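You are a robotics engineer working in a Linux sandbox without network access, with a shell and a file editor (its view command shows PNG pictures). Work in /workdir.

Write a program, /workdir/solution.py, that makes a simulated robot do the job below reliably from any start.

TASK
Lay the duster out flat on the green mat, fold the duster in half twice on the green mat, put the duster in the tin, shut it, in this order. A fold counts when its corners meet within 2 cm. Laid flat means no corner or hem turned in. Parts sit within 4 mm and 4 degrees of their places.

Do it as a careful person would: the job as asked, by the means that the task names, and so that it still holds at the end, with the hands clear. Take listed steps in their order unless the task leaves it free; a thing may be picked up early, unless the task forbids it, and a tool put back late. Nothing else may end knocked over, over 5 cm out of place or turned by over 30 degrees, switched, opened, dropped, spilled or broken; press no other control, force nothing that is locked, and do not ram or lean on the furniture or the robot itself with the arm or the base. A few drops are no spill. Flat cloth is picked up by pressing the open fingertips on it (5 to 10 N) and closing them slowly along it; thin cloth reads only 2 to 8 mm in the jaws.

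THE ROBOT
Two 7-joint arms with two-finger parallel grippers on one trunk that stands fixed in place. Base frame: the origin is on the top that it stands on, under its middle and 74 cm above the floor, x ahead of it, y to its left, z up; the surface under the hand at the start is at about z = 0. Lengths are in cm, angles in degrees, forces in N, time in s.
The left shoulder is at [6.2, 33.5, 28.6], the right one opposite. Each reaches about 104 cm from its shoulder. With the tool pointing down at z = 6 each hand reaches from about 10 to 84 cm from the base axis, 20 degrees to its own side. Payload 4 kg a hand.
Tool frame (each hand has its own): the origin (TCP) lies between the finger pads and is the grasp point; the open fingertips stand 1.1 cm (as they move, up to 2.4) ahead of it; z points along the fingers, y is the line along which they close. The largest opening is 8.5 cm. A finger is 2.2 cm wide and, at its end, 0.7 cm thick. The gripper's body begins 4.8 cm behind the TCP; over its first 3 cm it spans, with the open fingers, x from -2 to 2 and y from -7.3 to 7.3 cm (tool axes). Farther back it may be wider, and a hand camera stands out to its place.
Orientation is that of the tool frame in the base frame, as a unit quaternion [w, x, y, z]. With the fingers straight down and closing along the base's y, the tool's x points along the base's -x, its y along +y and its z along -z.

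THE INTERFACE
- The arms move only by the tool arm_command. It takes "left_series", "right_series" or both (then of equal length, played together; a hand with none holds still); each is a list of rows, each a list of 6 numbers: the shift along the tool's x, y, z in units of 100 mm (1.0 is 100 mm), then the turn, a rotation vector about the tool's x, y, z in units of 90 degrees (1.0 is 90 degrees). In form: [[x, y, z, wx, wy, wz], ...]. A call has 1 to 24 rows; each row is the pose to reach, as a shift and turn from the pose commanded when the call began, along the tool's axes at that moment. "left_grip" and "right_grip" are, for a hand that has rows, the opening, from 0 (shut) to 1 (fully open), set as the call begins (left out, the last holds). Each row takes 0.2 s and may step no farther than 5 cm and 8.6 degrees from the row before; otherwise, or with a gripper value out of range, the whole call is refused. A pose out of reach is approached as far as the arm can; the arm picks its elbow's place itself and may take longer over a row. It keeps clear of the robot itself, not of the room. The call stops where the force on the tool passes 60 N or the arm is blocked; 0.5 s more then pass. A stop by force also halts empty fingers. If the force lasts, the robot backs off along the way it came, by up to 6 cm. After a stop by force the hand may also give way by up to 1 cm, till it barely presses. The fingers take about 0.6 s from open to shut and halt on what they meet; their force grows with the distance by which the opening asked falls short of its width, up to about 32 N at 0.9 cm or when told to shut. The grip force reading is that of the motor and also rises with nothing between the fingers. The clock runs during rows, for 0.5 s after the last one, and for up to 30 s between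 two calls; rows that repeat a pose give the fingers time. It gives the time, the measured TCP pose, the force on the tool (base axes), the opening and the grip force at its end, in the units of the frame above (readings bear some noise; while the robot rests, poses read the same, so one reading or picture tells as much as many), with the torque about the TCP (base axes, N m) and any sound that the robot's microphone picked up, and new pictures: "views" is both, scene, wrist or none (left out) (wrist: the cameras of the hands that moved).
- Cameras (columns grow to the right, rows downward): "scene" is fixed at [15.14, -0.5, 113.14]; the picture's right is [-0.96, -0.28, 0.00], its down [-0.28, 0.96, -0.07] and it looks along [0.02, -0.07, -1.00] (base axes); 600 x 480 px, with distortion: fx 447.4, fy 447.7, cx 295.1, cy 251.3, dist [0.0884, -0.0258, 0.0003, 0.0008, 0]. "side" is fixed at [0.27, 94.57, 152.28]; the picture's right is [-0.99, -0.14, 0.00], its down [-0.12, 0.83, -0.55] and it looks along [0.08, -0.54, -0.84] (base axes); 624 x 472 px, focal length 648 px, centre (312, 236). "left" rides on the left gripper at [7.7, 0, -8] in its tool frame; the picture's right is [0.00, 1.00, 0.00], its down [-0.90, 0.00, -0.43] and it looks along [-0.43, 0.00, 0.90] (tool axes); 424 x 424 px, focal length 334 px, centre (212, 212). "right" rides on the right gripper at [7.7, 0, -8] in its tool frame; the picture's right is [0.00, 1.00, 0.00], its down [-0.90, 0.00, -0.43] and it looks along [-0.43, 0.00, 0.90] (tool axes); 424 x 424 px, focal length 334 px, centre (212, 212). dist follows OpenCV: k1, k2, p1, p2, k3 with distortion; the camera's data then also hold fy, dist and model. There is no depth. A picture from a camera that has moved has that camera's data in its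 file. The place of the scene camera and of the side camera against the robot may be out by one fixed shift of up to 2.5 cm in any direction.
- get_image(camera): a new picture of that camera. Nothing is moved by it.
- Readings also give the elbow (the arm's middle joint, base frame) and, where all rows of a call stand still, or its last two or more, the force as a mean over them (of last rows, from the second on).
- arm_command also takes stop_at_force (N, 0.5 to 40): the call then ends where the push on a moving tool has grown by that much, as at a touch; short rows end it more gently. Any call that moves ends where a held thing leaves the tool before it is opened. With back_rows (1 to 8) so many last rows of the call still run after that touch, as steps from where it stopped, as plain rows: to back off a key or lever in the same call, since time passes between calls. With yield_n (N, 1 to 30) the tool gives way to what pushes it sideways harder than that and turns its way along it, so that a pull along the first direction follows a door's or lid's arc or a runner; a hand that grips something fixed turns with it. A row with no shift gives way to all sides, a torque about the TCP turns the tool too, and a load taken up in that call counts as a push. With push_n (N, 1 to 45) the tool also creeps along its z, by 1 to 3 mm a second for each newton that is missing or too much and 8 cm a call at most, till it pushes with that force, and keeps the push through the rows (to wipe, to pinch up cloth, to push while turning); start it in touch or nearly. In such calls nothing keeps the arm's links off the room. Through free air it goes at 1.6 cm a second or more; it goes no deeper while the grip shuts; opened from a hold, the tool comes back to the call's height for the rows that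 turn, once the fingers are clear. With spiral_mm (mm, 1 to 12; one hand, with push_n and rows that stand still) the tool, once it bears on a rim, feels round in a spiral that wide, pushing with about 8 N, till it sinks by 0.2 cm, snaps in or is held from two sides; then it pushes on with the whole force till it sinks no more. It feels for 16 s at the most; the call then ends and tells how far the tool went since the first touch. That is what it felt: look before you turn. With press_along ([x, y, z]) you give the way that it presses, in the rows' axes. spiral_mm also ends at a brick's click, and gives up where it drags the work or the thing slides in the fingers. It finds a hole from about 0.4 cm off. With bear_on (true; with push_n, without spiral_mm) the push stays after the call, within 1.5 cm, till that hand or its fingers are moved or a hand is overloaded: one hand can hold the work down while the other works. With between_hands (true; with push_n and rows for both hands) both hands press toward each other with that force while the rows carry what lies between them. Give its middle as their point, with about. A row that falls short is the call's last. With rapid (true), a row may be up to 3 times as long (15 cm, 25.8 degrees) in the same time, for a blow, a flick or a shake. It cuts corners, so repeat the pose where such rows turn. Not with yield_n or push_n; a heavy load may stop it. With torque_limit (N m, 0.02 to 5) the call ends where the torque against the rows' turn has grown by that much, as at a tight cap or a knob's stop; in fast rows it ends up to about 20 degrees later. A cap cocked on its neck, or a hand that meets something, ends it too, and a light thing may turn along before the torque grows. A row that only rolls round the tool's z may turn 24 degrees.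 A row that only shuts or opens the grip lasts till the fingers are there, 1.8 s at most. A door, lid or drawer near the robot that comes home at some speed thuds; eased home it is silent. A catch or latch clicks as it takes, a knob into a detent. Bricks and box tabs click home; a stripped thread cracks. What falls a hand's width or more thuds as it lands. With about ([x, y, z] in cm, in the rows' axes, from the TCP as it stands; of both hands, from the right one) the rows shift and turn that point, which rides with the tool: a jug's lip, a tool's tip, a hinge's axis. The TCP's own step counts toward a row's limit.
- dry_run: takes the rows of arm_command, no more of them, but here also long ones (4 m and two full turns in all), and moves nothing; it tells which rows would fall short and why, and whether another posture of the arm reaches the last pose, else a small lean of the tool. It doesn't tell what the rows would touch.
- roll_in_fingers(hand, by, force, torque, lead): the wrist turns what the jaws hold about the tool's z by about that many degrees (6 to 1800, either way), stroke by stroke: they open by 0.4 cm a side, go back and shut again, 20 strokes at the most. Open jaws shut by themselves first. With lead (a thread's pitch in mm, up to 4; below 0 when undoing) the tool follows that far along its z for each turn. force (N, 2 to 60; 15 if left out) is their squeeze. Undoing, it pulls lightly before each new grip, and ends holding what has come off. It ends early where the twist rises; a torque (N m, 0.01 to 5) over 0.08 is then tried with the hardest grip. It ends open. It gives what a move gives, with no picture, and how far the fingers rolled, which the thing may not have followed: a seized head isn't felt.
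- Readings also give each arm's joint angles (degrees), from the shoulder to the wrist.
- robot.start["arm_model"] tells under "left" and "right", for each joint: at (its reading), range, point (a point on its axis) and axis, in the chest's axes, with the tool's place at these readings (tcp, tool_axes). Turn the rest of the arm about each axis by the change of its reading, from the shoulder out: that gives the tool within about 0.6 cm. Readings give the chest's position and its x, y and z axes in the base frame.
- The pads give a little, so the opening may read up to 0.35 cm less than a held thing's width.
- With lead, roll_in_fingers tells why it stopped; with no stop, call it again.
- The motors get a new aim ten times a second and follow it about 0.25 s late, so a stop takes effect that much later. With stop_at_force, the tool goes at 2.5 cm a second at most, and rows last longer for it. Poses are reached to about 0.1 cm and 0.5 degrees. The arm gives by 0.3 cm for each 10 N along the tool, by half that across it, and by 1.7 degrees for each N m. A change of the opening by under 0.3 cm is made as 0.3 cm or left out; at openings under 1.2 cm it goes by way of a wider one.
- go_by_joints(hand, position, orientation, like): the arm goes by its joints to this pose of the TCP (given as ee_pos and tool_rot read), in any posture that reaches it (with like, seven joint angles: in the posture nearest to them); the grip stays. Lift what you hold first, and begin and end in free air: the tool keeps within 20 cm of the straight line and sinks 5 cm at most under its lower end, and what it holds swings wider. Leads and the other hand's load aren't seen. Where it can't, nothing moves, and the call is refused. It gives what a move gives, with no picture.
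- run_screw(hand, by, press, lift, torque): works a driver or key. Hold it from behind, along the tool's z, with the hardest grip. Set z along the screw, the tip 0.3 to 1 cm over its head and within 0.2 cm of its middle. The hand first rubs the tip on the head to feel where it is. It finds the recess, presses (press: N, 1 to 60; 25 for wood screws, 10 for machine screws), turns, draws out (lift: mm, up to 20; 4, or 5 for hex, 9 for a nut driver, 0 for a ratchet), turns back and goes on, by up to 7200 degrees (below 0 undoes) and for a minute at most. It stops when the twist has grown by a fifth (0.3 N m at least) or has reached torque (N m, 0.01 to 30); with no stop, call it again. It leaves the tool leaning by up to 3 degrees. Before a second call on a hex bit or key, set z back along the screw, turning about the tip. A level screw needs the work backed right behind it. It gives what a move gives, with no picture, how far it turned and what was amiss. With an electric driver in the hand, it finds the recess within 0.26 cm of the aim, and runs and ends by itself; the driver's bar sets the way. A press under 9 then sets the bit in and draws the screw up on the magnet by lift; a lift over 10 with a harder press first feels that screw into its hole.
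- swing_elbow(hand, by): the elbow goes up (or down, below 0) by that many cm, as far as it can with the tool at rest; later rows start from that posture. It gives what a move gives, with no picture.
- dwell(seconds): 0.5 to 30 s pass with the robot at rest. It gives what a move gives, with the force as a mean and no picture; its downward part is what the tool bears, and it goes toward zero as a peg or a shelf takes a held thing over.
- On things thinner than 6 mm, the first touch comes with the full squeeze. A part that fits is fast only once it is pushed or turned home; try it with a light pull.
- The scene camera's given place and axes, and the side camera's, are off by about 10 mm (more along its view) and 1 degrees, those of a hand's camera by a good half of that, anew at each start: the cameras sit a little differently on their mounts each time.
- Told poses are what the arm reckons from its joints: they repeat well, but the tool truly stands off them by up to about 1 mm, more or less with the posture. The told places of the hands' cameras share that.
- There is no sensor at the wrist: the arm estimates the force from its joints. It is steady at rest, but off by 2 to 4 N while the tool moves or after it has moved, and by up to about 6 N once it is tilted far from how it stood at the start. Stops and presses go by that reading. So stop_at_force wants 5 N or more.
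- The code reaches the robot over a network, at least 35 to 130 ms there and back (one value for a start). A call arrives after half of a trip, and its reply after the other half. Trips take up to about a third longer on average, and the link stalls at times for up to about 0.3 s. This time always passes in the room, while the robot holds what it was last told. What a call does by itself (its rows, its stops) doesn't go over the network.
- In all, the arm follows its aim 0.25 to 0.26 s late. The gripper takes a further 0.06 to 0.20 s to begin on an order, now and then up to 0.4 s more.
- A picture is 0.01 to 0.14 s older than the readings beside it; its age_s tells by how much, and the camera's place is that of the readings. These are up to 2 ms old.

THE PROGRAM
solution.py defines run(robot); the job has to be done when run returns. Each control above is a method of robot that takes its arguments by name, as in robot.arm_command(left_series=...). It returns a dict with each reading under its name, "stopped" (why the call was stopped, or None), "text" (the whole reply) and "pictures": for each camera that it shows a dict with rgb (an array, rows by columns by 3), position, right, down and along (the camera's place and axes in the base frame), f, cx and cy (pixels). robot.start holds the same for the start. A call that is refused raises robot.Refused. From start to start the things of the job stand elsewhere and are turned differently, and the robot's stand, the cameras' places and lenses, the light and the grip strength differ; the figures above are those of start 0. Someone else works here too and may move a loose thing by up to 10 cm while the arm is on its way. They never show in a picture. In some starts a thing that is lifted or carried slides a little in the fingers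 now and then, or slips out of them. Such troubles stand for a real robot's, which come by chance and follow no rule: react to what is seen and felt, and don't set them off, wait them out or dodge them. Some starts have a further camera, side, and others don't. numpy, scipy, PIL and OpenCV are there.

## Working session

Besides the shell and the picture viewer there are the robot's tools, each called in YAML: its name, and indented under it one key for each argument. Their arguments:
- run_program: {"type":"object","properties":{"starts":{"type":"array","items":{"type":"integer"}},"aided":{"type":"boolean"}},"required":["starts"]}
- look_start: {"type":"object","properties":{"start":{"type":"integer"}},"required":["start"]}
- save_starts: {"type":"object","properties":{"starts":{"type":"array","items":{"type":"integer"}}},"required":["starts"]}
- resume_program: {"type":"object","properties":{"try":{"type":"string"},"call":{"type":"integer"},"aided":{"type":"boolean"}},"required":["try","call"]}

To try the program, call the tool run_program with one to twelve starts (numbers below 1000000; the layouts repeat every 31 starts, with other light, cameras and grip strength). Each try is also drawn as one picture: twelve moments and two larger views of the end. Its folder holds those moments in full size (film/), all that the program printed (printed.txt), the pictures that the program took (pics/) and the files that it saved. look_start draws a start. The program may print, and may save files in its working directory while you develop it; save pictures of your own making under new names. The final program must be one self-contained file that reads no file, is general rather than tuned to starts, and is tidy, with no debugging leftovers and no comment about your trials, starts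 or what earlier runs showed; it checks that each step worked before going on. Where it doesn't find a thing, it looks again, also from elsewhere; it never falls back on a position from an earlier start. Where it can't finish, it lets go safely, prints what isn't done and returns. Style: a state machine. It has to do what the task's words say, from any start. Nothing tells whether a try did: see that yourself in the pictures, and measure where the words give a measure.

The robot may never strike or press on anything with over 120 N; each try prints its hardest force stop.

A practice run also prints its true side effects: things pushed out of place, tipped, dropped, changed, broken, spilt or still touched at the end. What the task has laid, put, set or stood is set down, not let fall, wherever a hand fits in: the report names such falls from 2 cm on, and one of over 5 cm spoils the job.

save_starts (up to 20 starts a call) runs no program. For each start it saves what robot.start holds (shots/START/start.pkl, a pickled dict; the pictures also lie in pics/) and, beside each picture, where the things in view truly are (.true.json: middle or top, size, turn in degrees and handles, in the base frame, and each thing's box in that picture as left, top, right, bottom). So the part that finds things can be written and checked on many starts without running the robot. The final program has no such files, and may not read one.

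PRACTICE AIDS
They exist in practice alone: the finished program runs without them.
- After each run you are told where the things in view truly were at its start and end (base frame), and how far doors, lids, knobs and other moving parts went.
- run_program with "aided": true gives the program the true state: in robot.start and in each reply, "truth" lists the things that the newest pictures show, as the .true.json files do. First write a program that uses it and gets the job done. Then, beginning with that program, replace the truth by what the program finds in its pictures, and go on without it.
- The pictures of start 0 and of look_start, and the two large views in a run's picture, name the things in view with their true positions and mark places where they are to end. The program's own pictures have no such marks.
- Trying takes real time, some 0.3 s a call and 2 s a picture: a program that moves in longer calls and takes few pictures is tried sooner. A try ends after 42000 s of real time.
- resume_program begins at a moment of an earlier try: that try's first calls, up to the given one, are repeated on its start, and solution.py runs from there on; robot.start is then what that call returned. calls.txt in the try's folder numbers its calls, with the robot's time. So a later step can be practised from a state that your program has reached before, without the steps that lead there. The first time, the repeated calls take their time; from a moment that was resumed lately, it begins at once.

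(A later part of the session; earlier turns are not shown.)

```bash
cd /workdir && cat dev/core.py dev/arms.py
```

```text
from collections import namedtuple
from itertools import product

import cv2
import numpy as np
from scipy.ndimage import gaussian_filter1d, maximum_filter1d
from scipy.optimize import least_squares, minimize
from scipy.spatial.transform import Rotation as Rot

# ---------------------------------------------------------------- geometry

HANDS = ("left", "right")
OTHER = {"left": "right", "right": "left"}
SHOULDER = {"left": np.array([6.0, 33.0, 28.6]), "right": np.array([6.0, -33.0, 28.6])}
UPPER_ARM, FOREARM, WRIST_TO_TCP = 42.1, 31.5, 31.0
TCP_TO_TIP = 2.3
FULL_OPENING = 8.5
SAFE_GAP = 2.5
UP = np.array([0, 0, 1.0, 0, 0, 0])

# Balls that enclose the hand: x, y, z in the tool frame, and radius.
HAND_BALLS = np.array([
    [0, 1.8, 0.6, 1.3], [0, -1.8, 0.6, 1.3], [0, 2.4, -2.2, 1.7], [0, -2.4, -2.2, 1.7],
    [0, 4.6, -6.3, 2.5], [0, -4.6, -6.3, 2.5], [0, 0, -6.3, 2.8], [0, 0, -11, 4.4], [-4.2, 0, -10.5, 2.6],
    [7.9, 0, -9.3, 2.2], [4.8, 2.6, -15, 2.7], [4.8, -2.6, -15, 2.7],
    [0, 0, -17.5, 4.3], [0, 0, -24, 4.3], [0, 0, -31, 5.5]])

# The robot's fixed parts as rods: one end, other end, radius.
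FIXED_RODS = [((6, 33, 0), (6, 33, 16), 4.8), ((6, -33, 0), (6, -33, 16), 4.8),
              ((6, 33, 16), (6, 33, 29), 6.2), ((6, -33, 16), (6, -33, 29), 6.2),
              ((0, 0, -1), (0, 0, 0), 5.6), ((0, 0, 0), (0, 0, 9), 3.2), ((6.6, -2.2, 12), (6.6, 2.2, 12), 1.5),
              ((6.6, 2.2, 12), (-10, 2.2, 12), 1.5), ((6.6, -2.2, 12), (-10, -2.2, 12), 1.5),
              ((0, 0, 12), (-16, 0, 74), 2.8)]


def unit(deg):
    return np.array([np.cos(np.radians(deg)), np.sin(np.radians(deg))])


def heading(v):
    return np.degrees(np.arctan2(v[1], v[0]))


def nearest(angle, to, period=360):
    return to + (angle - to + period / 2) % period - period / 2


def dist(a, b):
    return float(np.linalg.norm(np.asarray(a, float) - b))


def pose(xy, z, yaw, lean=0.0, toward=0.0):
    """Fingertip place, heading of the hand's camera side, and lean of the hand's body."""
    return np.r_[xy[0], xy[1], z, yaw, lean * unit(toward)]


def turned(p, xy, turn):
    """Pose p, taken level to another place and turned about the upright."""
    return pose(xy, p[2], p[3] + turn, np.hypot(*p[4:]), heading(p[4:]) + turn)


def lean_matrix(p):
    return Rot.from_rotvec(np.c_[-p[:, 5], p[:, 4], np.zeros(len(p))], degrees=True).as_matrix()


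def frames(poses):
    """TCP places and tool rotations of poses."""
    p = np.atleast_2d(poses)
    turn = Rot.from_euler("z", p[:, 3:4], degrees=True).as_matrix() * [1, -1, -1]
    rot = lean_matrix(p) @ turn
    return p[:, :3] - TCP_TO_TIP * rot[:, :, 2], rot


def posture(hand, poses):
    """Elbow-up joint angles (degrees, signs of the left arm), elbows and wrists of poses."""
    tcp, rot = frames(poses)
    wrist = tcp - WRIST_TO_TCP * rot[:, :, 2]
    v = wrist - SHOULDER[hand]
    span = np.linalg.norm(v, axis=1)
    swing = np.arctan2(v[:, 1], v[:, 0])
    bend = np.arccos(np.clip((span**2 - UPPER_ARM**2 - FOREARM**2) / (2 * UPPER_ARM * FOREARM), -1, 1))
    lift = np.arccos(v[:, 2] / span) - np.arctan2(FOREARM * np.sin(bend), UPPER_ARM + FOREARM * np.cos(bend))
    upper = Rot.from_euler("ZY", np.c_[swing, lift]).as_matrix()[:, :, 2]
    m = Rot.from_euler("ZY", np.c_[swing, lift + bend]).as_matrix().transpose(0, 2, 1) @ (rot * [-1, -1, 1])
    angles = np.c_[-swing, lift, 0 * lift, bend, np.arctan2(m[:, 1, 2], m[:, 0, 2]),
                   np.arccos(np.clip(m[:, 2, 2], -1, 1)), np.arctan2(m[:, 2, 1], -m[:, 2, 0])]
    angles = np.degrees(angles)
    angles[:, 6] = nearest(angles[:, 6], -angles[:, 0] - np.atleast_2d(poses)[:, 3])
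    return angles, SHOULDER[hand] + UPPER_ARM * upper, wrist


def foresee(hand, angles, poses):
    """Joint angles and elbows along poses, each reached with the least motion of the joints, as the arm does it."""
    signs = [-1, 1, 1, 1, 1, 1, 1]
    q, course = np.radians(angles) * signs, []
    for wrist, goal in zip(posture(hand, poses)[2], frames(poses)[1] * [-1, -1, 1]):
        for _ in range(2):
            rot, axes = np.eye(3), []
            for k, angle in enumerate(q):
                axes.append(rot[:, 2 - k % 2])
                rot = Rot.from_rotvec(angle * axes[-1]).as_matrix() @ rot
            elbow, fore = SHOULDER[hand] + UPPER_ARM * axes[2], FOREARM * axes[4]
            levers = [elbow + fore - SHOULDER[hand]] * 3 + [fore] + [0 * fore] * 3
            error = np.r_[wrist - elbow - fore, Rot.from_matrix(goal @ rot.T).as_rotvec()]
            q = q + np.linalg.pinv(np.c_[np.cross(axes, levers), axes].T) @ error
        course.append(np.r_[np.degrees(q) * signs, elbow])
    return np.hsplit(np.array(course), [7])


def unwound(hand, poses):
    """Poses with their yaw counted so that the last joint is within half a turn of its middle."""
    p = np.array(poses, float)
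    p[..., 3] += 360 * np.round(posture(hand, p)[0][:, 6] / 360).reshape(p.shape[:-1])
    return p


def roll_excess(hand, xy, yaw):
    """By how much an upright hand's yaw has to change for its last joint to stay well within range."""
    roll = posture(hand, pose(xy, 10, yaw))[0][0, 6]
    return roll - np.clip(roll, -155, 155)


def joint_margin(hand, poses):
    """Degrees left to the nearest joint limit or awkward posture."""
    q = posture(hand, poses)[0]
    return np.min([143 - q[:, 3], q[:, 3] - 15, q[:, 5] - 8, 114 - q[:, 5],
                   170 - abs(q[:, 6]), 110 - abs(q[:, 4])], axis=0)


def arm_balls(hand, poses, elbow=None):
    """Centres (pose, ball, xyz) and radii of balls round the hand, forearm and upper arm."""
    tcp, rot = frames(poses)
    _, guess, wrist = posture(hand, poses)
    elbow = guess if elbow is None else np.atleast_2d(elbow)
    parts = [tcp[:, None] + np.einsum("nij,bj->nbi", rot, HAND_BALLS[:, :3]),
             np.stack([wrist + (elbow - wrist) * t for t in (0.25, 0.5, 0.75, 1)], 1),
             np.stack([elbow + (SHOULDER[hand] - elbow) * t for t in (0.2, 0.4, 0.6)], 1)]
    return np.concatenate(parts, 1), np.r_[HAND_BALLS[:, 3], 4.5, 4.5, 5.5, 6.5, 6.0, 5.5, 5.5]


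def rod_distance(points, a, b):
    a, ab = np.asarray(a, float), np.subtract(b, a)
    t = np.clip((points - a) @ ab / (ab @ ab), 0, 1)
    return np.linalg.norm(points - a - t[..., None] * ab, axis=-1)


def ball_gap(first, second):
    (a, ra), (b, rb) = first, second
    gaps = np.linalg.norm(a[:, :, None] - b[:, None], axis=-1) - ra[:, None] - rb
    return gaps.min(axis=(1, 2))


class Rect:
    """A rectangle that lies level, with the height of its top."""

    def __init__(self, centre, yaw, size, top=0.0):
        self.centre, self.yaw, self.top = np.array(centre[:2], float), float(yaw), top
        self.size = np.broadcast_to(np.asarray(size, float), 2)

    def axes(self):
        return np.array([unit(self.yaw), unit(self.yaw + 90)])

    def at(self, u, v):
        return self.centre + np.array([u, v]) @ self.axes()

    def facing(self, yaw):
        """The same rectangle, with its first axis the one nearest to yaw."""
        quarters = round((nearest(self.yaw, yaw, 90) - self.yaw) / 90)
        return Rect(self.centre, self.yaw + 90 * quarters, np.roll(self.size, quarters), self.top)

    def corners(self):
        return np.array([self.at(*(self.size / 2 * s)) for s in ((1, 1), (-1, 1), (-1, -1), (1, -1))])

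    def rim(self, count=3):
        """Points round the outline, so many to a side."""
        corners = self.corners()
        return np.vstack([np.linspace(a, b, count, endpoint=False) for a, b in zip(corners, np.roll(corners, -1, 0))])

    def outside(self, xy):
        """Signed distance of points from the outline, below zero inside."""
        d = abs((np.asarray(xy)[..., :2] - self.centre) @ self.axes().T) - self.size / 2
        return np.linalg.norm(np.maximum(d, 0), axis=-1) + np.minimum(d.max(axis=-1), 0)

    def gap(self, points):
        return np.hypot(np.maximum(self.outside(points), 0), np.maximum(points[..., 2] - self.top, 0))


def clearance(hand, poses, boxes=()):
    """Smallest gap of the arm to the table, the robot's fixed parts, its own upper arm and boxes."""
    centres, radii = arm_balls(hand, poses)
    n = len(HAND_BALLS)
    gaps = [(centres[:, 2:, 2] - radii[2:]).min(1) + 1.0,
            ball_gap((centres[:, :n - 1], radii[:n - 1]), (centres[:, -3:], radii[-3:]))]
    gaps += [(rod_distance(centres[:, :-2], a, b) - r - radii[:-2]).min(1) for a, b, r in FIXED_RODS]
    gaps += [(box.gap(centres) - radii).min(1) for box in boxes]
    return np.min(gaps, axis=0)


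def room_for(hand, poses, boxes, other=None):
    """Gap (cm) of poses to everything, the other arm's balls included; limits count as gaps."""
    gaps = [clearance(hand, poses, boxes), 1 + joint_margin(hand, poses) / 3,
            (56 - np.linalg.norm(np.atleast_2d(poses)[:, 4:], axis=1)) / 4]
    if other is not None:
        gaps.append(ball_gap(arm_balls(hand, poses), other))
    return np.min(gaps, axis=0)


SWERVES = np.array([(0, 0, 0, yaw, x, y) for yaw in range(-40, 41, 20) for x in range(-40, 41, 8)
                    for y in range(-40, 41, 8) if np.hypot(x, y) <= 42], float)
SWERVE_COST = ((SWERVES / [1, 1, 1, 40, 24, 24])**2).sum(1)
SWERVE_STEP = (SWERVES[:, None, 3:] - SWERVES[:, 3:]) / [20, 8, 8]
SWERVE_STEP = np.where(abs(SWERVE_STEP).max(-1) > 1, np.inf, 0.4 * (SWERVE_STEP**2).sum(-1))


def swerve(hand, poses, boxes, other, fixed_end):
    """Leans and turns the hand along a fingertip path as little as keeps the arm clear."""
    cost, came_from = np.where(SWERVE_COST == 0, 0, np.inf), []
    for i in range(1, len(poses)):
        beside = other and (other[0][[min(i, len(other[0]) - 1)]], other[1])
        room = room_for(hand, poses[i] + SWERVES, boxes, beside)
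        total = cost[:, None] + SWERVE_STEP
        came_from.append(total.argmin(0))
        cost = total.min(0) + SWERVE_COST + 3 * np.maximum(SAFE_GAP - room, 0)**2
    chosen = [SWERVE_COST.argmin() if fixed_end else cost.argmin()]
    for back in came_from[::-1]:
        chosen.append(back[chosen[-1]])
    offsets = SWERVES[chosen[::-1]]
    offsets[1:-1] = (offsets[:-2] + 2 * offsets[1:-1] + offsets[2:]) / 4
    return poses + offsets


# ---------------------------------------------------------------- arms

MIRROR = {"left": np.ones(7), "right": np.array([-1, 1, -1, 1, -1, 1, -1])}
JOINT_LIMITS = np.array([175, 126, 175, 145, 175, 117, 175])
ELBOW_ROOM = 14.0
SWING_HEIGHT = 16.0


class Trouble(Exception):
    """A step did not go as planned."""


class Arms:
    """Moves both hands through poses given in the base frame."""

    def __init__(self, robot):
        self.robot, self.reading = robot, robot.start
        self.boxes, self.shut = [], dict.fromkeys(HANDS, False)

    def tcp(self, hand):
        w, x, y, z = self.reading[hand + "_tool_rot"]
        return np.array(self.reading[hand + "_ee_pos"], float), Rot.from_quat([x, y, z, w]).as_matrix()

    def width(self, hand):
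        return self.reading[hand + "_grip_width"]

    def holds(self, hand):
        """Whether the fingers are shut on something."""
        return self.shut[hand] and self.width(hand) > 0.015

    def force(self, hand):
        return np.array(self.reading[hand + "_wrist_force"], float)

    def where(self, hand):
        """The hand's pose, with its yaw counted the way the last joint has turned."""
        place, rot = self.tcp(hand)
        p = pose(place + TCP_TO_TIP * rot[:, 2], place[2] + TCP_TO_TIP * rot[2, 2], 0,
                 np.degrees(np.arccos(np.clip(-rot[2, 2], -1, 1))), heading(-rot[:, 2]))
        p[3] = heading((lean_matrix(p[None])[0].T @ rot)[:, 0])
        q = posture(hand, p)[0][0]
        turned = self.reading[hand + "_joint angles"][6] * MIRROR[hand][6]
        p[3] += 360 * np.round((q[6] - turned) / 360)
        return p

    def balls(self, hand):
        return arm_balls(hand, self.where(hand), self.reading[hand + "_elbow"])

    def trace(self, routes, step=3.5, turn=7.5):
        """Evenly spaced poses from where the hands are through their waypoints."""
        ways = {h: [self.where(h)] + list(np.atleast_2d(r)) for h, r in routes.items()}
        legs = max(map(len, ways.values()))
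        ways = np.array([w + w[-1:] * (legs - len(w)) for w in ways.values()])
        rows = []
        for a, b in zip(ways.swapaxes(0, 1)[:-1], ways.swapaxes(0, 1)[1:]):
            spin = np.linalg.norm((b - a)[:, 3:], axis=1).max()
            shift = np.linalg.norm((b - a)[:, :3], axis=1).max() + TCP_TO_TIP * np.radians(spin) / 2
            n = int(np.ceil(max(shift / step, spin / turn, 1)))
            rows += [a + (b - a) * k / n for k in range(1, n + 1)]
        return dict(zip(routes, np.array(rows).swapaxes(0, 1)))

    def series(self, hand, poses):
        place, rot = self.tcp(hand)
        places, rots = frames(poses)
        turns = Rot.from_matrix(rot.T @ rots).as_rotvec(degrees=True)
        return np.c_[(places - place) @ rot / 10, turns / 90].tolist()

    def play(self, rows, grip=None, views="none", **options):
        """Runs rows of poses, in as many calls as they need; False if a call was stopped."""
        count = len(next(iter(rows.values())))
        self.shut.update({h: opening == 0 for h, opening in (grip or {}).items()})
        for part in np.array_split(np.arange(count), -(-count // 24)):
            call = {h + "_series": self.series(h, r[part]) for h, r in rows.items()}
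            call.update({h + "_grip": opening / FULL_OPENING for h, opening in (grip or {}).items()})
            self.reading = self.robot.arm_command(views=views if part[-1] == count - 1 else "none", **call, **options)
            if self.reading["stopped"] or "out of reach" in self.reading["text"]:
                return False
        return True

    def move(self, routes, step=3.5, turn=7.5, **options):
        return self.play(self.trace(routes, step, turn), **options)

    def hold(self, hands, rows, **options):
        return self.play({h: np.tile(self.where(h), (rows, 1)) for h in hands}, **options)

    def margin(self, rows):
        """Smallest gap (cm) along rows of poses; near joint limits count as small gaps."""
        balls = {h: arm_balls(h, rows[h]) if h in rows else self.balls(h) for h in HANDS}
        gaps = [ball_gap(balls["left"], balls["right"])]
        for hand, poses in rows.items():
            gaps += [clearance(hand, poses, self.boxes), 1 + joint_margin(hand, poses) / 3]
        return np.min(gaps, axis=0)

    def steer(self, routes, fixed_end=True, step=2.5):
        """Poses along the routes, with the hands leaned and turned where they lack room."""
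        plain = {h: np.vstack([self.where(h), r]) for h, r in self.trace(routes, step, 7.5).items()}
        rows = dict(plain)
        for mind_other in (False, True):
            for hand in rows:
                other = arm_balls(OTHER[hand], rows[OTHER[hand]]) if OTHER[hand] in rows else self.balls(OTHER[hand])
                if OTHER[hand] in rows and not mind_other:
                    other = None
                if room_for(hand, rows[hand], self.boxes, other)[2:].min(initial=np.inf) < SAFE_GAP - 0.7:
                    rows[hand] = swerve(hand, plain[hand], self.boxes, other, fixed_end)
        return {h: r[1:] for h, r in rows.items()}

    def set_posture(self, hand, p):
        """Takes the arm to pose p with its elbow straight up."""
        place, rot = frames(p)
        angles = posture(hand, p)[0][0] * MIRROR[hand]
        x, y, z, w = Rot.from_matrix(rot[0]).as_quat()
        self.reading = self.robot.go_by_joints(hand=hand, position=place[0].tolist(),
                                               orientation=[float(w), float(x), float(y), float(z)],
                                               like=angles.tolist())

    def touch(self, hand, p, force=5):
        """Lowers a hand toward pose p till it meets something; False if it meets nothing."""
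        return not self.move({hand: p}, step=0.5, stop_at_force=force)

    def press(self, hand, poses, push, **options):
        """Runs rows of poses with the hand pushing straight down."""
        return self.play({hand: np.array(poses)}, push_n=float(np.clip(push, 2, 40)),
                         press_along=(-self.tcp(hand)[1][2]).tolist(), **options)

    def bear_on(self, hand, p, opening, push):
        """Sets the fingertips on what lies at pose p; gives the force reading that stands for no push."""
        self.move({hand: [p + 4 * UP, p + UP]}, step=2.5, grip={hand: opening})
        zero = np.clip(self.force(hand)[2], -1, 4)
        self.touch(hand, p - 1.6 * UP)
        self.press(hand, [self.where(hand)] * 2, zero + push)
        return zero

    def pinch(self, hand, p, opening, push):
        """Presses the open fingertips down at pose p and closes them along what they stand on."""
        zero = self.bear_on(hand, p, opening, push)
        self.press(hand, [self.where(hand)] * 3, zero + push, grip={hand: 1.4})
        self.press(hand, [self.where(hand) + pose(0.15 * unit(p[3]), 0, 0)] * 3, zero + 3, grip={hand: 0})
        self.move({hand: self.where(hand) + 0.6 * UP})
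        if self.holds(hand) and self.reading[hand + "_finger_force"] < 15:
            self.hold([hand], 2, grip={hand: 0})
        return self.holds(hand)

    def glide(self, routes, fixed_end=True, step=3.5, **options):
        """Moves along routes with the hands leaned as they need; a way without room is refused."""
        rows = self.trace(self.steer(routes, fixed_end, step), 4.4, 7.9)
        if self.margin(rows)[2:].min(initial=np.inf) < -1.0:
            raise Trouble("there is no room for the arms")
        return self.play(rows, **options)

    def strain(self, hand, poses):
        """Whether the elbow would come near a wall along poses, and whether it would stray from being straight up."""
        angles, elbows = foresee(hand, self.reading[hand + "_joint angles"] * MIRROR[hand], poses)
        _, lift, roll, *_ = angles[-1]
        return (min(box.gap(elbows).min() for box in self.boxes) < ELBOW_ROOM,
                abs(roll) > np.clip(25 + 1.5 * lift, 25, 70) or (abs(angles) > JOINT_LIMITS - 2).any())

    def swing(self, hand, goal, **options):
        """Takes an empty hand to a pose by the arm's joints, which sets the elbow straight again."""
        start = self.where(hand)
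        if start[2] < SWING_HEIGHT - 1:
            self.glide({hand: start + UP * (SWING_HEIGHT - start[2])}, fixed_end=False)
        try:
            self.set_posture(hand, goal + UP * max(SWING_HEIGHT - goal[2], 0))
        except self.robot.Refused:
            return False
        return self.glide({hand: goal}, **options)

    def way(self, hand, goal, height=11.0):
        """Rows from a hand to a pose, over what stands on the table and round the robot."""
        start = self.where(hand)
        near = dist(start[:2], goal[:2]) < 7
        rise, drop = (p + UP * max(0 if near else height - p[2], 0) for p in (start, goal))
        middle, best = (rise + drop) / 2, None
        for x, y, z in ((0, 0, 0), (10, 0, 6), (20, 0, 8), (10, -12, 6), (10, 12, 6), (0, 0, 16)):
            route = [rise, middle + [x, y, z, 0, 0, 0], drop, goal]
            route = [b for a, b in zip([start] + route, route) if dist(a, b) > 0.01] or [goal]
            rows = self.trace(self.steer({hand: route}, step=4.0), 4.4, 7.9)
            gaps = self.margin(rows)
            merit = gaps[1:].min(initial=SAFE_GAP) - min(gaps[0], gaps[-1], SAFE_GAP)
            if best is None or merit > best[0]:
                best = merit, rows if gaps[1:].min(initial=SAFE_GAP) > -1.0 else None
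            if merit > -1.2:
                break
        return best[1]

    def travel(self, hand, goal, **options):
        """Takes an empty hand to a pose."""
        rows = self.way(hand, goal)
        if rows and not any(self.strain(hand, rows[hand])) and self.play(rows, **options):
            return
        if not self.swing(hand, goal, **options):
            rows = self.way(hand, goal)
            if not rows or self.strain(hand, rows[hand])[0] or not self.play(rows, **options):
                raise Trouble(f"the {hand} hand does not get through")
```

```bash
cd /workdir && cat dev/cloth.py dev/eyes.py dev/scene.py dev/fold.py
```

```text
# ---------------------------------------------------------------- the duster's outline

SIDE = 27.8
RIM_STEP = 0.1


class Tip:
    """A point of the outline that juts out; quality tells how much it looks like a plain corner."""

    def __init__(self, place, inward, quality):
        self.place, self.inward, self.quality = place, inward, quality


def line_through(points):
    """Middle of points and their direction, from the first to the last."""
    middle = points.mean(0)
    along = np.linalg.svd(points - middle, full_matrices=False)[2][0]
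    return middle, along * np.sign(along @ (points[-1] - points[0]))


def cross(a, b):
    return a[..., 0] * b[..., 1] - a[..., 1] * b[..., 0]


class Outline(Chart):
    """The duster as seen from above: its rim, anticlockwise in even steps, and its tips."""

    def __init__(self, sights, centre, reach, z=0.3):
        super().__init__(sights, "yellow", centre, reach, RIM_STEP, z)
        self.keep_largest(RIM_STEP)
        self.tips, self.open = [], np.zeros(len(self.rim), bool)
        if self.area > 4:
            rim = gaussian_filter1d(self.rim[::-1], 1.5, axis=0, mode="wrap")
            walked = np.r_[0, np.linalg.norm(np.diff(rim, axis=0), axis=1).cumsum()]
            self.rim = np.c_[tuple(np.interp(np.arange(0, walked[-1], RIM_STEP), walked, c) for c in rim.T)]
            self.open = self.read(cv2.erode(np.uint8(self.seen | self.mask), self.disc(0.4)), self.rim) > 0
            self.centre = self.xy[self.mask].mean(0)
            self.find_tips()

    def stretch(self, first, last):
        return np.arange(first, last) % len(self.rim)

    def find_tips(self):
        before, after = self.rim - np.roll(self.rim, 12, 0), np.roll(self.rim, -12, 0) - self.rim
        turn = np.degrees(np.arctan2(cross(before, after), (before * after).sum(1)))
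        for i in np.flatnonzero((turn > 32) & (turn == maximum_filter1d(turn, 25, mode="wrap"))):
            if not self.open[self.stretch(i - 20, i + 20)].all():
                continue
            (a, to_tip), (b, away) = (line_through(self.rim[self.stretch(i + k, i + k + 17)]) for k in (-21, 5))
            angle = 180 - np.degrees(np.arctan2(cross(to_tip, away), to_tip @ away))
            apex = a + to_tip * cross(b - a, away) / max(cross(to_tip, away), 0.2)
            blunt = np.linalg.norm(self.rim[self.stretch(i - 5, i + 6)] - apex, axis=1).min()
            quality = np.exp(-((angle - 88) / 26)**2 - (max(blunt - 0.2, 0) / 0.3)**2)
            self.tips.append(Tip(apex if blunt < 0.4 else self.rim[i], heading(away - to_tip), quality))

    def fit(self, size):
        """The rectangle of a size whose sides follow most of the outline without cutting through it."""
        rim, half = self.rim[self.open | (self.open.sum() < 30)][::3], np.asarray(size) / 2
        tries = []
        for yaw in range(0, 180, 2):
            axes = np.array([unit(yaw), unit(yaw + 90)])
            along = self.rim @ axes.T
            tries += [Rect(np.array(c) @ axes, yaw, size) for c in product(*zip(along.min(0) + half, along.max(0) - half))]
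        gaps = np.array([rect.outside(rim) for rect in tries])
        best = tries[(np.exp(-(gaps / 0.5)**2) - 2 * (gaps > 0.8)).sum(1).argmax()]
        v = least_squares(lambda v: Rect(v[:2], v[2], size).outside(rim), np.r_[best.centre, best.yaw],
                          loss="cauchy", f_scale=0.3, max_nfev=20).x
        return Rect(v[:2], v[2], size)

    def tip_near(self, place, within):
        """The most corner-like tip near a place, if there is one."""
        return max((t for t in self.tips if dist(t.place, place) < within), key=lambda t: t.quality, default=None)

    def shows(self, place, within):
        """Whether nothing hides the outline near a place."""
        return self.open[np.linalg.norm(self.rim - place, axis=1) < within].all()

    def corner_tips(self, rect):
        """The tips at a rectangle's corners; where there is none, the outline's nearest point stands in."""
        tips = []
        for k, corner in enumerate(rect.corners()):
            tip = self.tip_near(corner, 3.5)
            place = tip.place if tip else self.rim[np.linalg.norm(self.rim - corner, axis=1).argmin()]
            tips.append(Tip(place, rect.yaw + 225 + 90 * k, tip.quality + 0.01 if tip else 0))
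        return tips

    def farthest(self, direction):
        """The point of the outline that lies farthest in a direction."""
        place = self.rim[(self.rim @ unit(direction)).argmax()]
        return Tip(place, heading(self.centre - place), 0)

    def misfit(self, rect):
        """How far (cm) the outline falls short of a rectangle at the most, and how far it juts out of it."""
        gaps = rect.outside(self.rim[self.open])
        return -gaps.min(initial=0), gaps.max(initial=0)

    def differs(self, earlier):
        """Whether this outline, as far as it is seen, is not where an earlier one was."""
        rims = [self.rim[self.open][::5], earlier.rim[earlier.open][::5]]
        rims[1] = rims[1][self.read(cv2.erode(np.uint8(self.seen), self.disc(1.0)), rims[1]) > 0]
        rims[0] = rims[0][earlier.read(cv2.erode(np.uint8(earlier.seen), self.disc(1.0)), rims[0]) > 0]
        if not len(self.rim):
            return True
        gaps = np.hstack([np.linalg.norm(a[:, None] - b[::3], axis=-1).min(1) for a, b in zip(rims, (earlier.rim, self.rim))])
        return len(gaps) > 0 and np.mean(gaps > 1.5) > 0.35


# ---------------------------------------------------------------- looking

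class Eyes:
    """Takes pictures, from wherever a thing can be seen best."""

    def __init__(self, robot, arms):
        self.robot, self.arms = robot, arms
        self.gains = {name: white_gains(p["rgb"]) for name, p in robot.start["pictures"].items()}
        self.fixes = {name: np.zeros(6) for name in self.gains}

    def hiding(self, but=None):
        """Balls round the robot's parts, except for one hand."""
        parts = [FIXED_BALLS]
        for hand in HANDS:
            centres, radii = self.arms.balls(hand)
            first = len(HAND_BALLS) if hand == but else 0
            parts.append((centres[0, first:], radii[first:]))
        return np.vstack([c for c, _ in parts]), np.hstack([r for _, r in parts])

    def snap(self, camera, close=False):
        if camera in HANDS:
            self.arms.hold([camera], 1, views="wrist")
            picture, opening = self.arms.reading["pictures"][camera], self.arms.width(camera)
        else:
            picture, opening = self.robot.get_image(camera=camera)["pictures"][camera], None
        return Sight(picture, self.gains[camera], self.fixes[camera], ((), ()) if close else self.hiding(camera), opening)

    def viewpoint(self, hand, xy, height, reach, yaw=None):
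        """The pose from which a hand's camera best sees a round place on the table."""
        poses = np.array([pose((0, 0), 0, y, lean, y) for y in range(0, 360, 15) for lean in (-32, -20, -8, 4, 16)])
        tcp, rot = frames(poses)
        eye, aim = tcp + rot @ CAMERA_PLACE, rot @ CAMERA_AIM
        wanted = np.r_[xy[:2], 0] + aim * height / aim[:, 2:]
        poses[:, :3] = wanted - eye
        poses = unwound(hand, poses)
        ring = np.array([np.r_[xy[:2] + reach * unit(a), 0] for a in range(0, 360, 30)])
        other = self.arms.balls(OTHER[hand])
        centres, radii = np.vstack([FIXED_BALLS[0], other[0][0]]), np.r_[FIXED_BALLS[1], other[1]]
        hidden = [np.mean([(rod_distance(centres, e, p) < radii).any() for p in ring]) for e in wanted]
        here = self.arms.where(hand)
        turn = abs(poses[:, 3] - here[3]) / 150 if yaw is None else abs(nearest(poses[:, 3], yaw) - yaw) / 30
        cost = (2 * np.maximum(SAFE_GAP + 1 - room_for(hand, poses, self.arms.boxes, other), 0) + turn
                + 3 * np.array(hidden) + np.degrees(np.arccos(-aim[:, 2])) / 20
                + np.maximum(abs(posture(hand, poses)[0][:, 6]) - 130, 0) / 10)
        return poses[cost.argmin()]

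    def look(self, hand, xy, height, reach=10.0, yaw=None):
        self.arms.travel(hand, self.viewpoint(hand, xy, height, reach, yaw), grip={hand: FULL_OPENING})
        return self.snap(hand)


# ---------------------------------------------------------------- the things

PARK = {"left": pose((20, 62), 26, 60), "right": pose((46, -36), 24, 0)}
ROOM = [Rect((115, 0), 0, (100, 400), 200), Rect((0, -111), 0, (400, 100), 200), Rect((50, 92), 0, (28, 100), 32)]
SEARCH = np.array([(36, -20), (42, 4), (30, -40), (18, -14), (24, 18)], float)
TIN_SIDE, TIN_HEIGHT, TIN_WALL = 18.6, 5.0, 0.5
LID_HEIGHT = 1.5


class Scene:
    """Finds the things and keeps where they were last seen."""

    def __init__(self, arms, eyes):
        self.arms, self.eyes = arms, eyes
        self.mat = self.tin = self.lid = self.duster = None
        self.mind()

    def mind(self, *boxes):
        """Sets which boxes the arms keep clear of, besides the room."""
        self.arms.boxes = ROOM + list(boxes)

    def park(self, hand):
        if dist(self.arms.where(hand)[:3], PARK[hand][:3]) > 2:
            self.arms.travel(hand, unwound(hand, PARK[hand]))

    def overview(self, colour, least):
        """A colour's largest patch on the work top, from the fixed camera, if need be with the arms aside."""
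        for aside in ((), HANDS):
            for hand in aside:
                self.park(hand)
            chart = Chart([self.eyes.snap("scene")], colour, (25, -10), 48, 0.5).keep_largest(2.0)
            if chart.area > least:
                return chart
        return None

    def find_mat(self):
        """Finds the mat, and by it how the hand cameras sit on their mounts."""
        seen = self.overview("green", 700)
        if seen is None:
            raise Trouble("the mat is not in sight")
        rough = bounding(seen.rim, 0.2)
        corner = max(rough.corners(), key=lambda c: c[0] - c[1])
        near = corner + (rough.centre - corner) * 0.35
        views = {"left": ((near, 32, 8, -140), (near, 26, 8, 50), (rough.centre, 56, 18, -40)),
                 "right": ((rough.centre, 56, 18, 70), (near, 26, 8, -30), (near, 32, 8, 170))}
        sights = []
        for hand, places in views.items():
            self.park(OTHER[hand])
            sights += [(hand, self.eyes.look(hand, *place)) for place in places]
        wide = Chart([sights[2][1], sights[3][1]], "green", rough.centre, 35, 0.4).keep_largest(1.5)
        if wide.area < 700:
            raise Trouble("the mat is not in sight")
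        mat, fixes = calibrate(sights, bounding(wide.rim, 0.2))
        self.mat = mat.facing(0)
        self.eyes.fixes.update(fixes)

    def find_boxes(self):
        """Finds the tin and its lid, from as many places as that takes."""
        self.park("left")
        sights = []
        for place in SEARCH:
            sights.append(self.eyes.look("right", place, 62, 20))
            found = {knob: square for square, knob in find_squares(sights, TIN_SIDE, (30, -15), 45, 0.45)}
            if len(found) == 2:
                self.tin, self.lid = fit_box(sights, found[False], TIN_HEIGHT)[0], fit_box(sights, found[True], LID_HEIGHT)[0]
                return self.mind(self.tin, self.lid)
        raise Trouble("the tin and its lid are not both in sight")

    def measure(self, box):
        """Looks closely at a box that was seen before, and follows it if it has been moved."""
        self.park("left")
        for turn in (None, None, 120):
            sight = self.eyes.look("right", box.centre, 32 + box.top, 12, turn and self.arms.where("right")[3] + turn)
            before = box.centre
            if self.follow(box, [sight]) > 0.6 and dist(box.centre, before) < 4:
                return sight
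        self.tin = self.lid = None
        raise Trouble("the tin or its lid is not where it was")

    @staticmethod
    def follow(box, sights):
        """Fits a box's place to sights; gives the share of its outline that they bear out."""
        guesses = [box] + [square for square, _ in find_squares(sights, TIN_SIDE, box.centre, 13, 0.15)[:1]]
        fit, share = max((fit_box(sights, guess, box.top) for guess in guesses), key=lambda f: f[1])
        if share > 0.25:
            box.centre, box.yaw = fit.centre, nearest(fit.yaw, box.yaw, 90)
        return share

    def find_duster(self):
        """The duster's outline, from as many places as it takes to see nearly all of it."""
        if self.duster is None:
            seen = self.overview("yellow", 40)
            self.duster = SEARCH[0] if seen is None else seen.rim.mean(0)
        hand = "left" if self.duster[1] < -8 and self.duster[0] < 25 else "right"
        self.park(OTHER[hand])
        sights, places = [], list(SEARCH)
        while len(sights) < 3 and places:
            yaw = self.arms.where(hand)[3] + 110 if sights else None
            sights.append(self.eyes.look(hand, self.duster, 48, 16, yaw))
            outline = Outline(sights, self.duster, 30)
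            if outline.area < 60:
                sights, self.duster = [], places.pop(0)
                continue
            self.duster = outline.centre
            if outline.open.mean() > 0.95:
                break
        if not sights:
            self.duster = None
            raise Trouble("the duster is not in sight")
        return outline

    def support(self, xy):
        """The height of what cloth lies on at a place."""
        return self.lid.top if self.lid.outside(xy) < 1 else 0.0


# ---------------------------------------------------------------- folding

# Distance before the end, height and lean of the hands while they lay the hanging halves down.
DRAPE_PATH = ((18, 15, 15), (14, 11.5, 15), (7, 5.5, 20), (0, 1.0, 25))
# Share of the way and height of the hands while they turn one half over onto the other.
FLIP_PATH = ((0.08, 4.5), (0.3, 9), (0.57, 11), (0.81, 8.5), (0.95, 4.8), (1, 2.2))
FOLD_AHEAD = 1.8
MAT_BORDER = 2.2


def fold_by_draping(hands, outline, tips):
    """Lifts the flat duster along its middle line and lays the hanging halves down together."""
    mat = hands.scene.mat
    corners = np.array([tip.place for tip in tips])
    near, *_, far = sorted((corners + np.roll(corners, 1, 0)) / 2, key=lambda middle: middle @ unit(mat.yaw))
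    along = heading(far - near)
    end = np.array([mat.size[0] / 2 - MAT_BORDER - FOLD_AHEAD, MAT_BORDER + (SIDE - mat.size[1]) / 2])
    later = {hand: [(mat.at(*end + [0, side * SIDE / 2]), mat.yaw + 90 - along)] for hand, side in zip(HANDS, (1, -1))}
    pair = Pair(hands, {"right": Tip(near, along, 0), "left": Tip(far, along + 180, 0)}, AT_HEM, later)
    pair.take(outline)
    pair.go([(pair.middle, 15, pair.along, 0), (mat.at(*end - [9, 0]), 15, mat.yaw + 50, -5)])
    pair.go([(mat.at(*end - [before, 0]), z, mat.yaw + 90, -lean) for before, z, lean in DRAPE_PATH])
    pair.release(0)
    hands.scene.duster = mat.at(*end - [5, 0])


def fold_by_flipping(hands, outline, strip):
    """Takes one end of the folded duster by its corners and turns it over onto the other end."""
    far_left, far_right, right, left = outline.corner_tips(strip)
    ways = {"left": far_left.place - left.place, "right": far_right.place - right.place}
    ways = {hand: way * (1 - (FLOP + 1) / np.linalg.norm(way)) for hand, way in ways.items()}
    tips = {"left": left, "right": right}
    pair = Pair(hands, tips, ROUND_CORNER, {hand: [(tips[hand].place + ways[hand], 0)] for hand in HANDS})
    pair.take(outline)
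    start, way = pair.middle - 0.3 * unit(pair.along), (ways["left"] + ways["right"]) / 2
    pair.go([(start + share * way, z, pair.along, 0) for share, z in FLIP_PATH])
    pair.release(3.5, 0.5)
    hands.scene.duster = strip.at(0, SIDE / 4)
```

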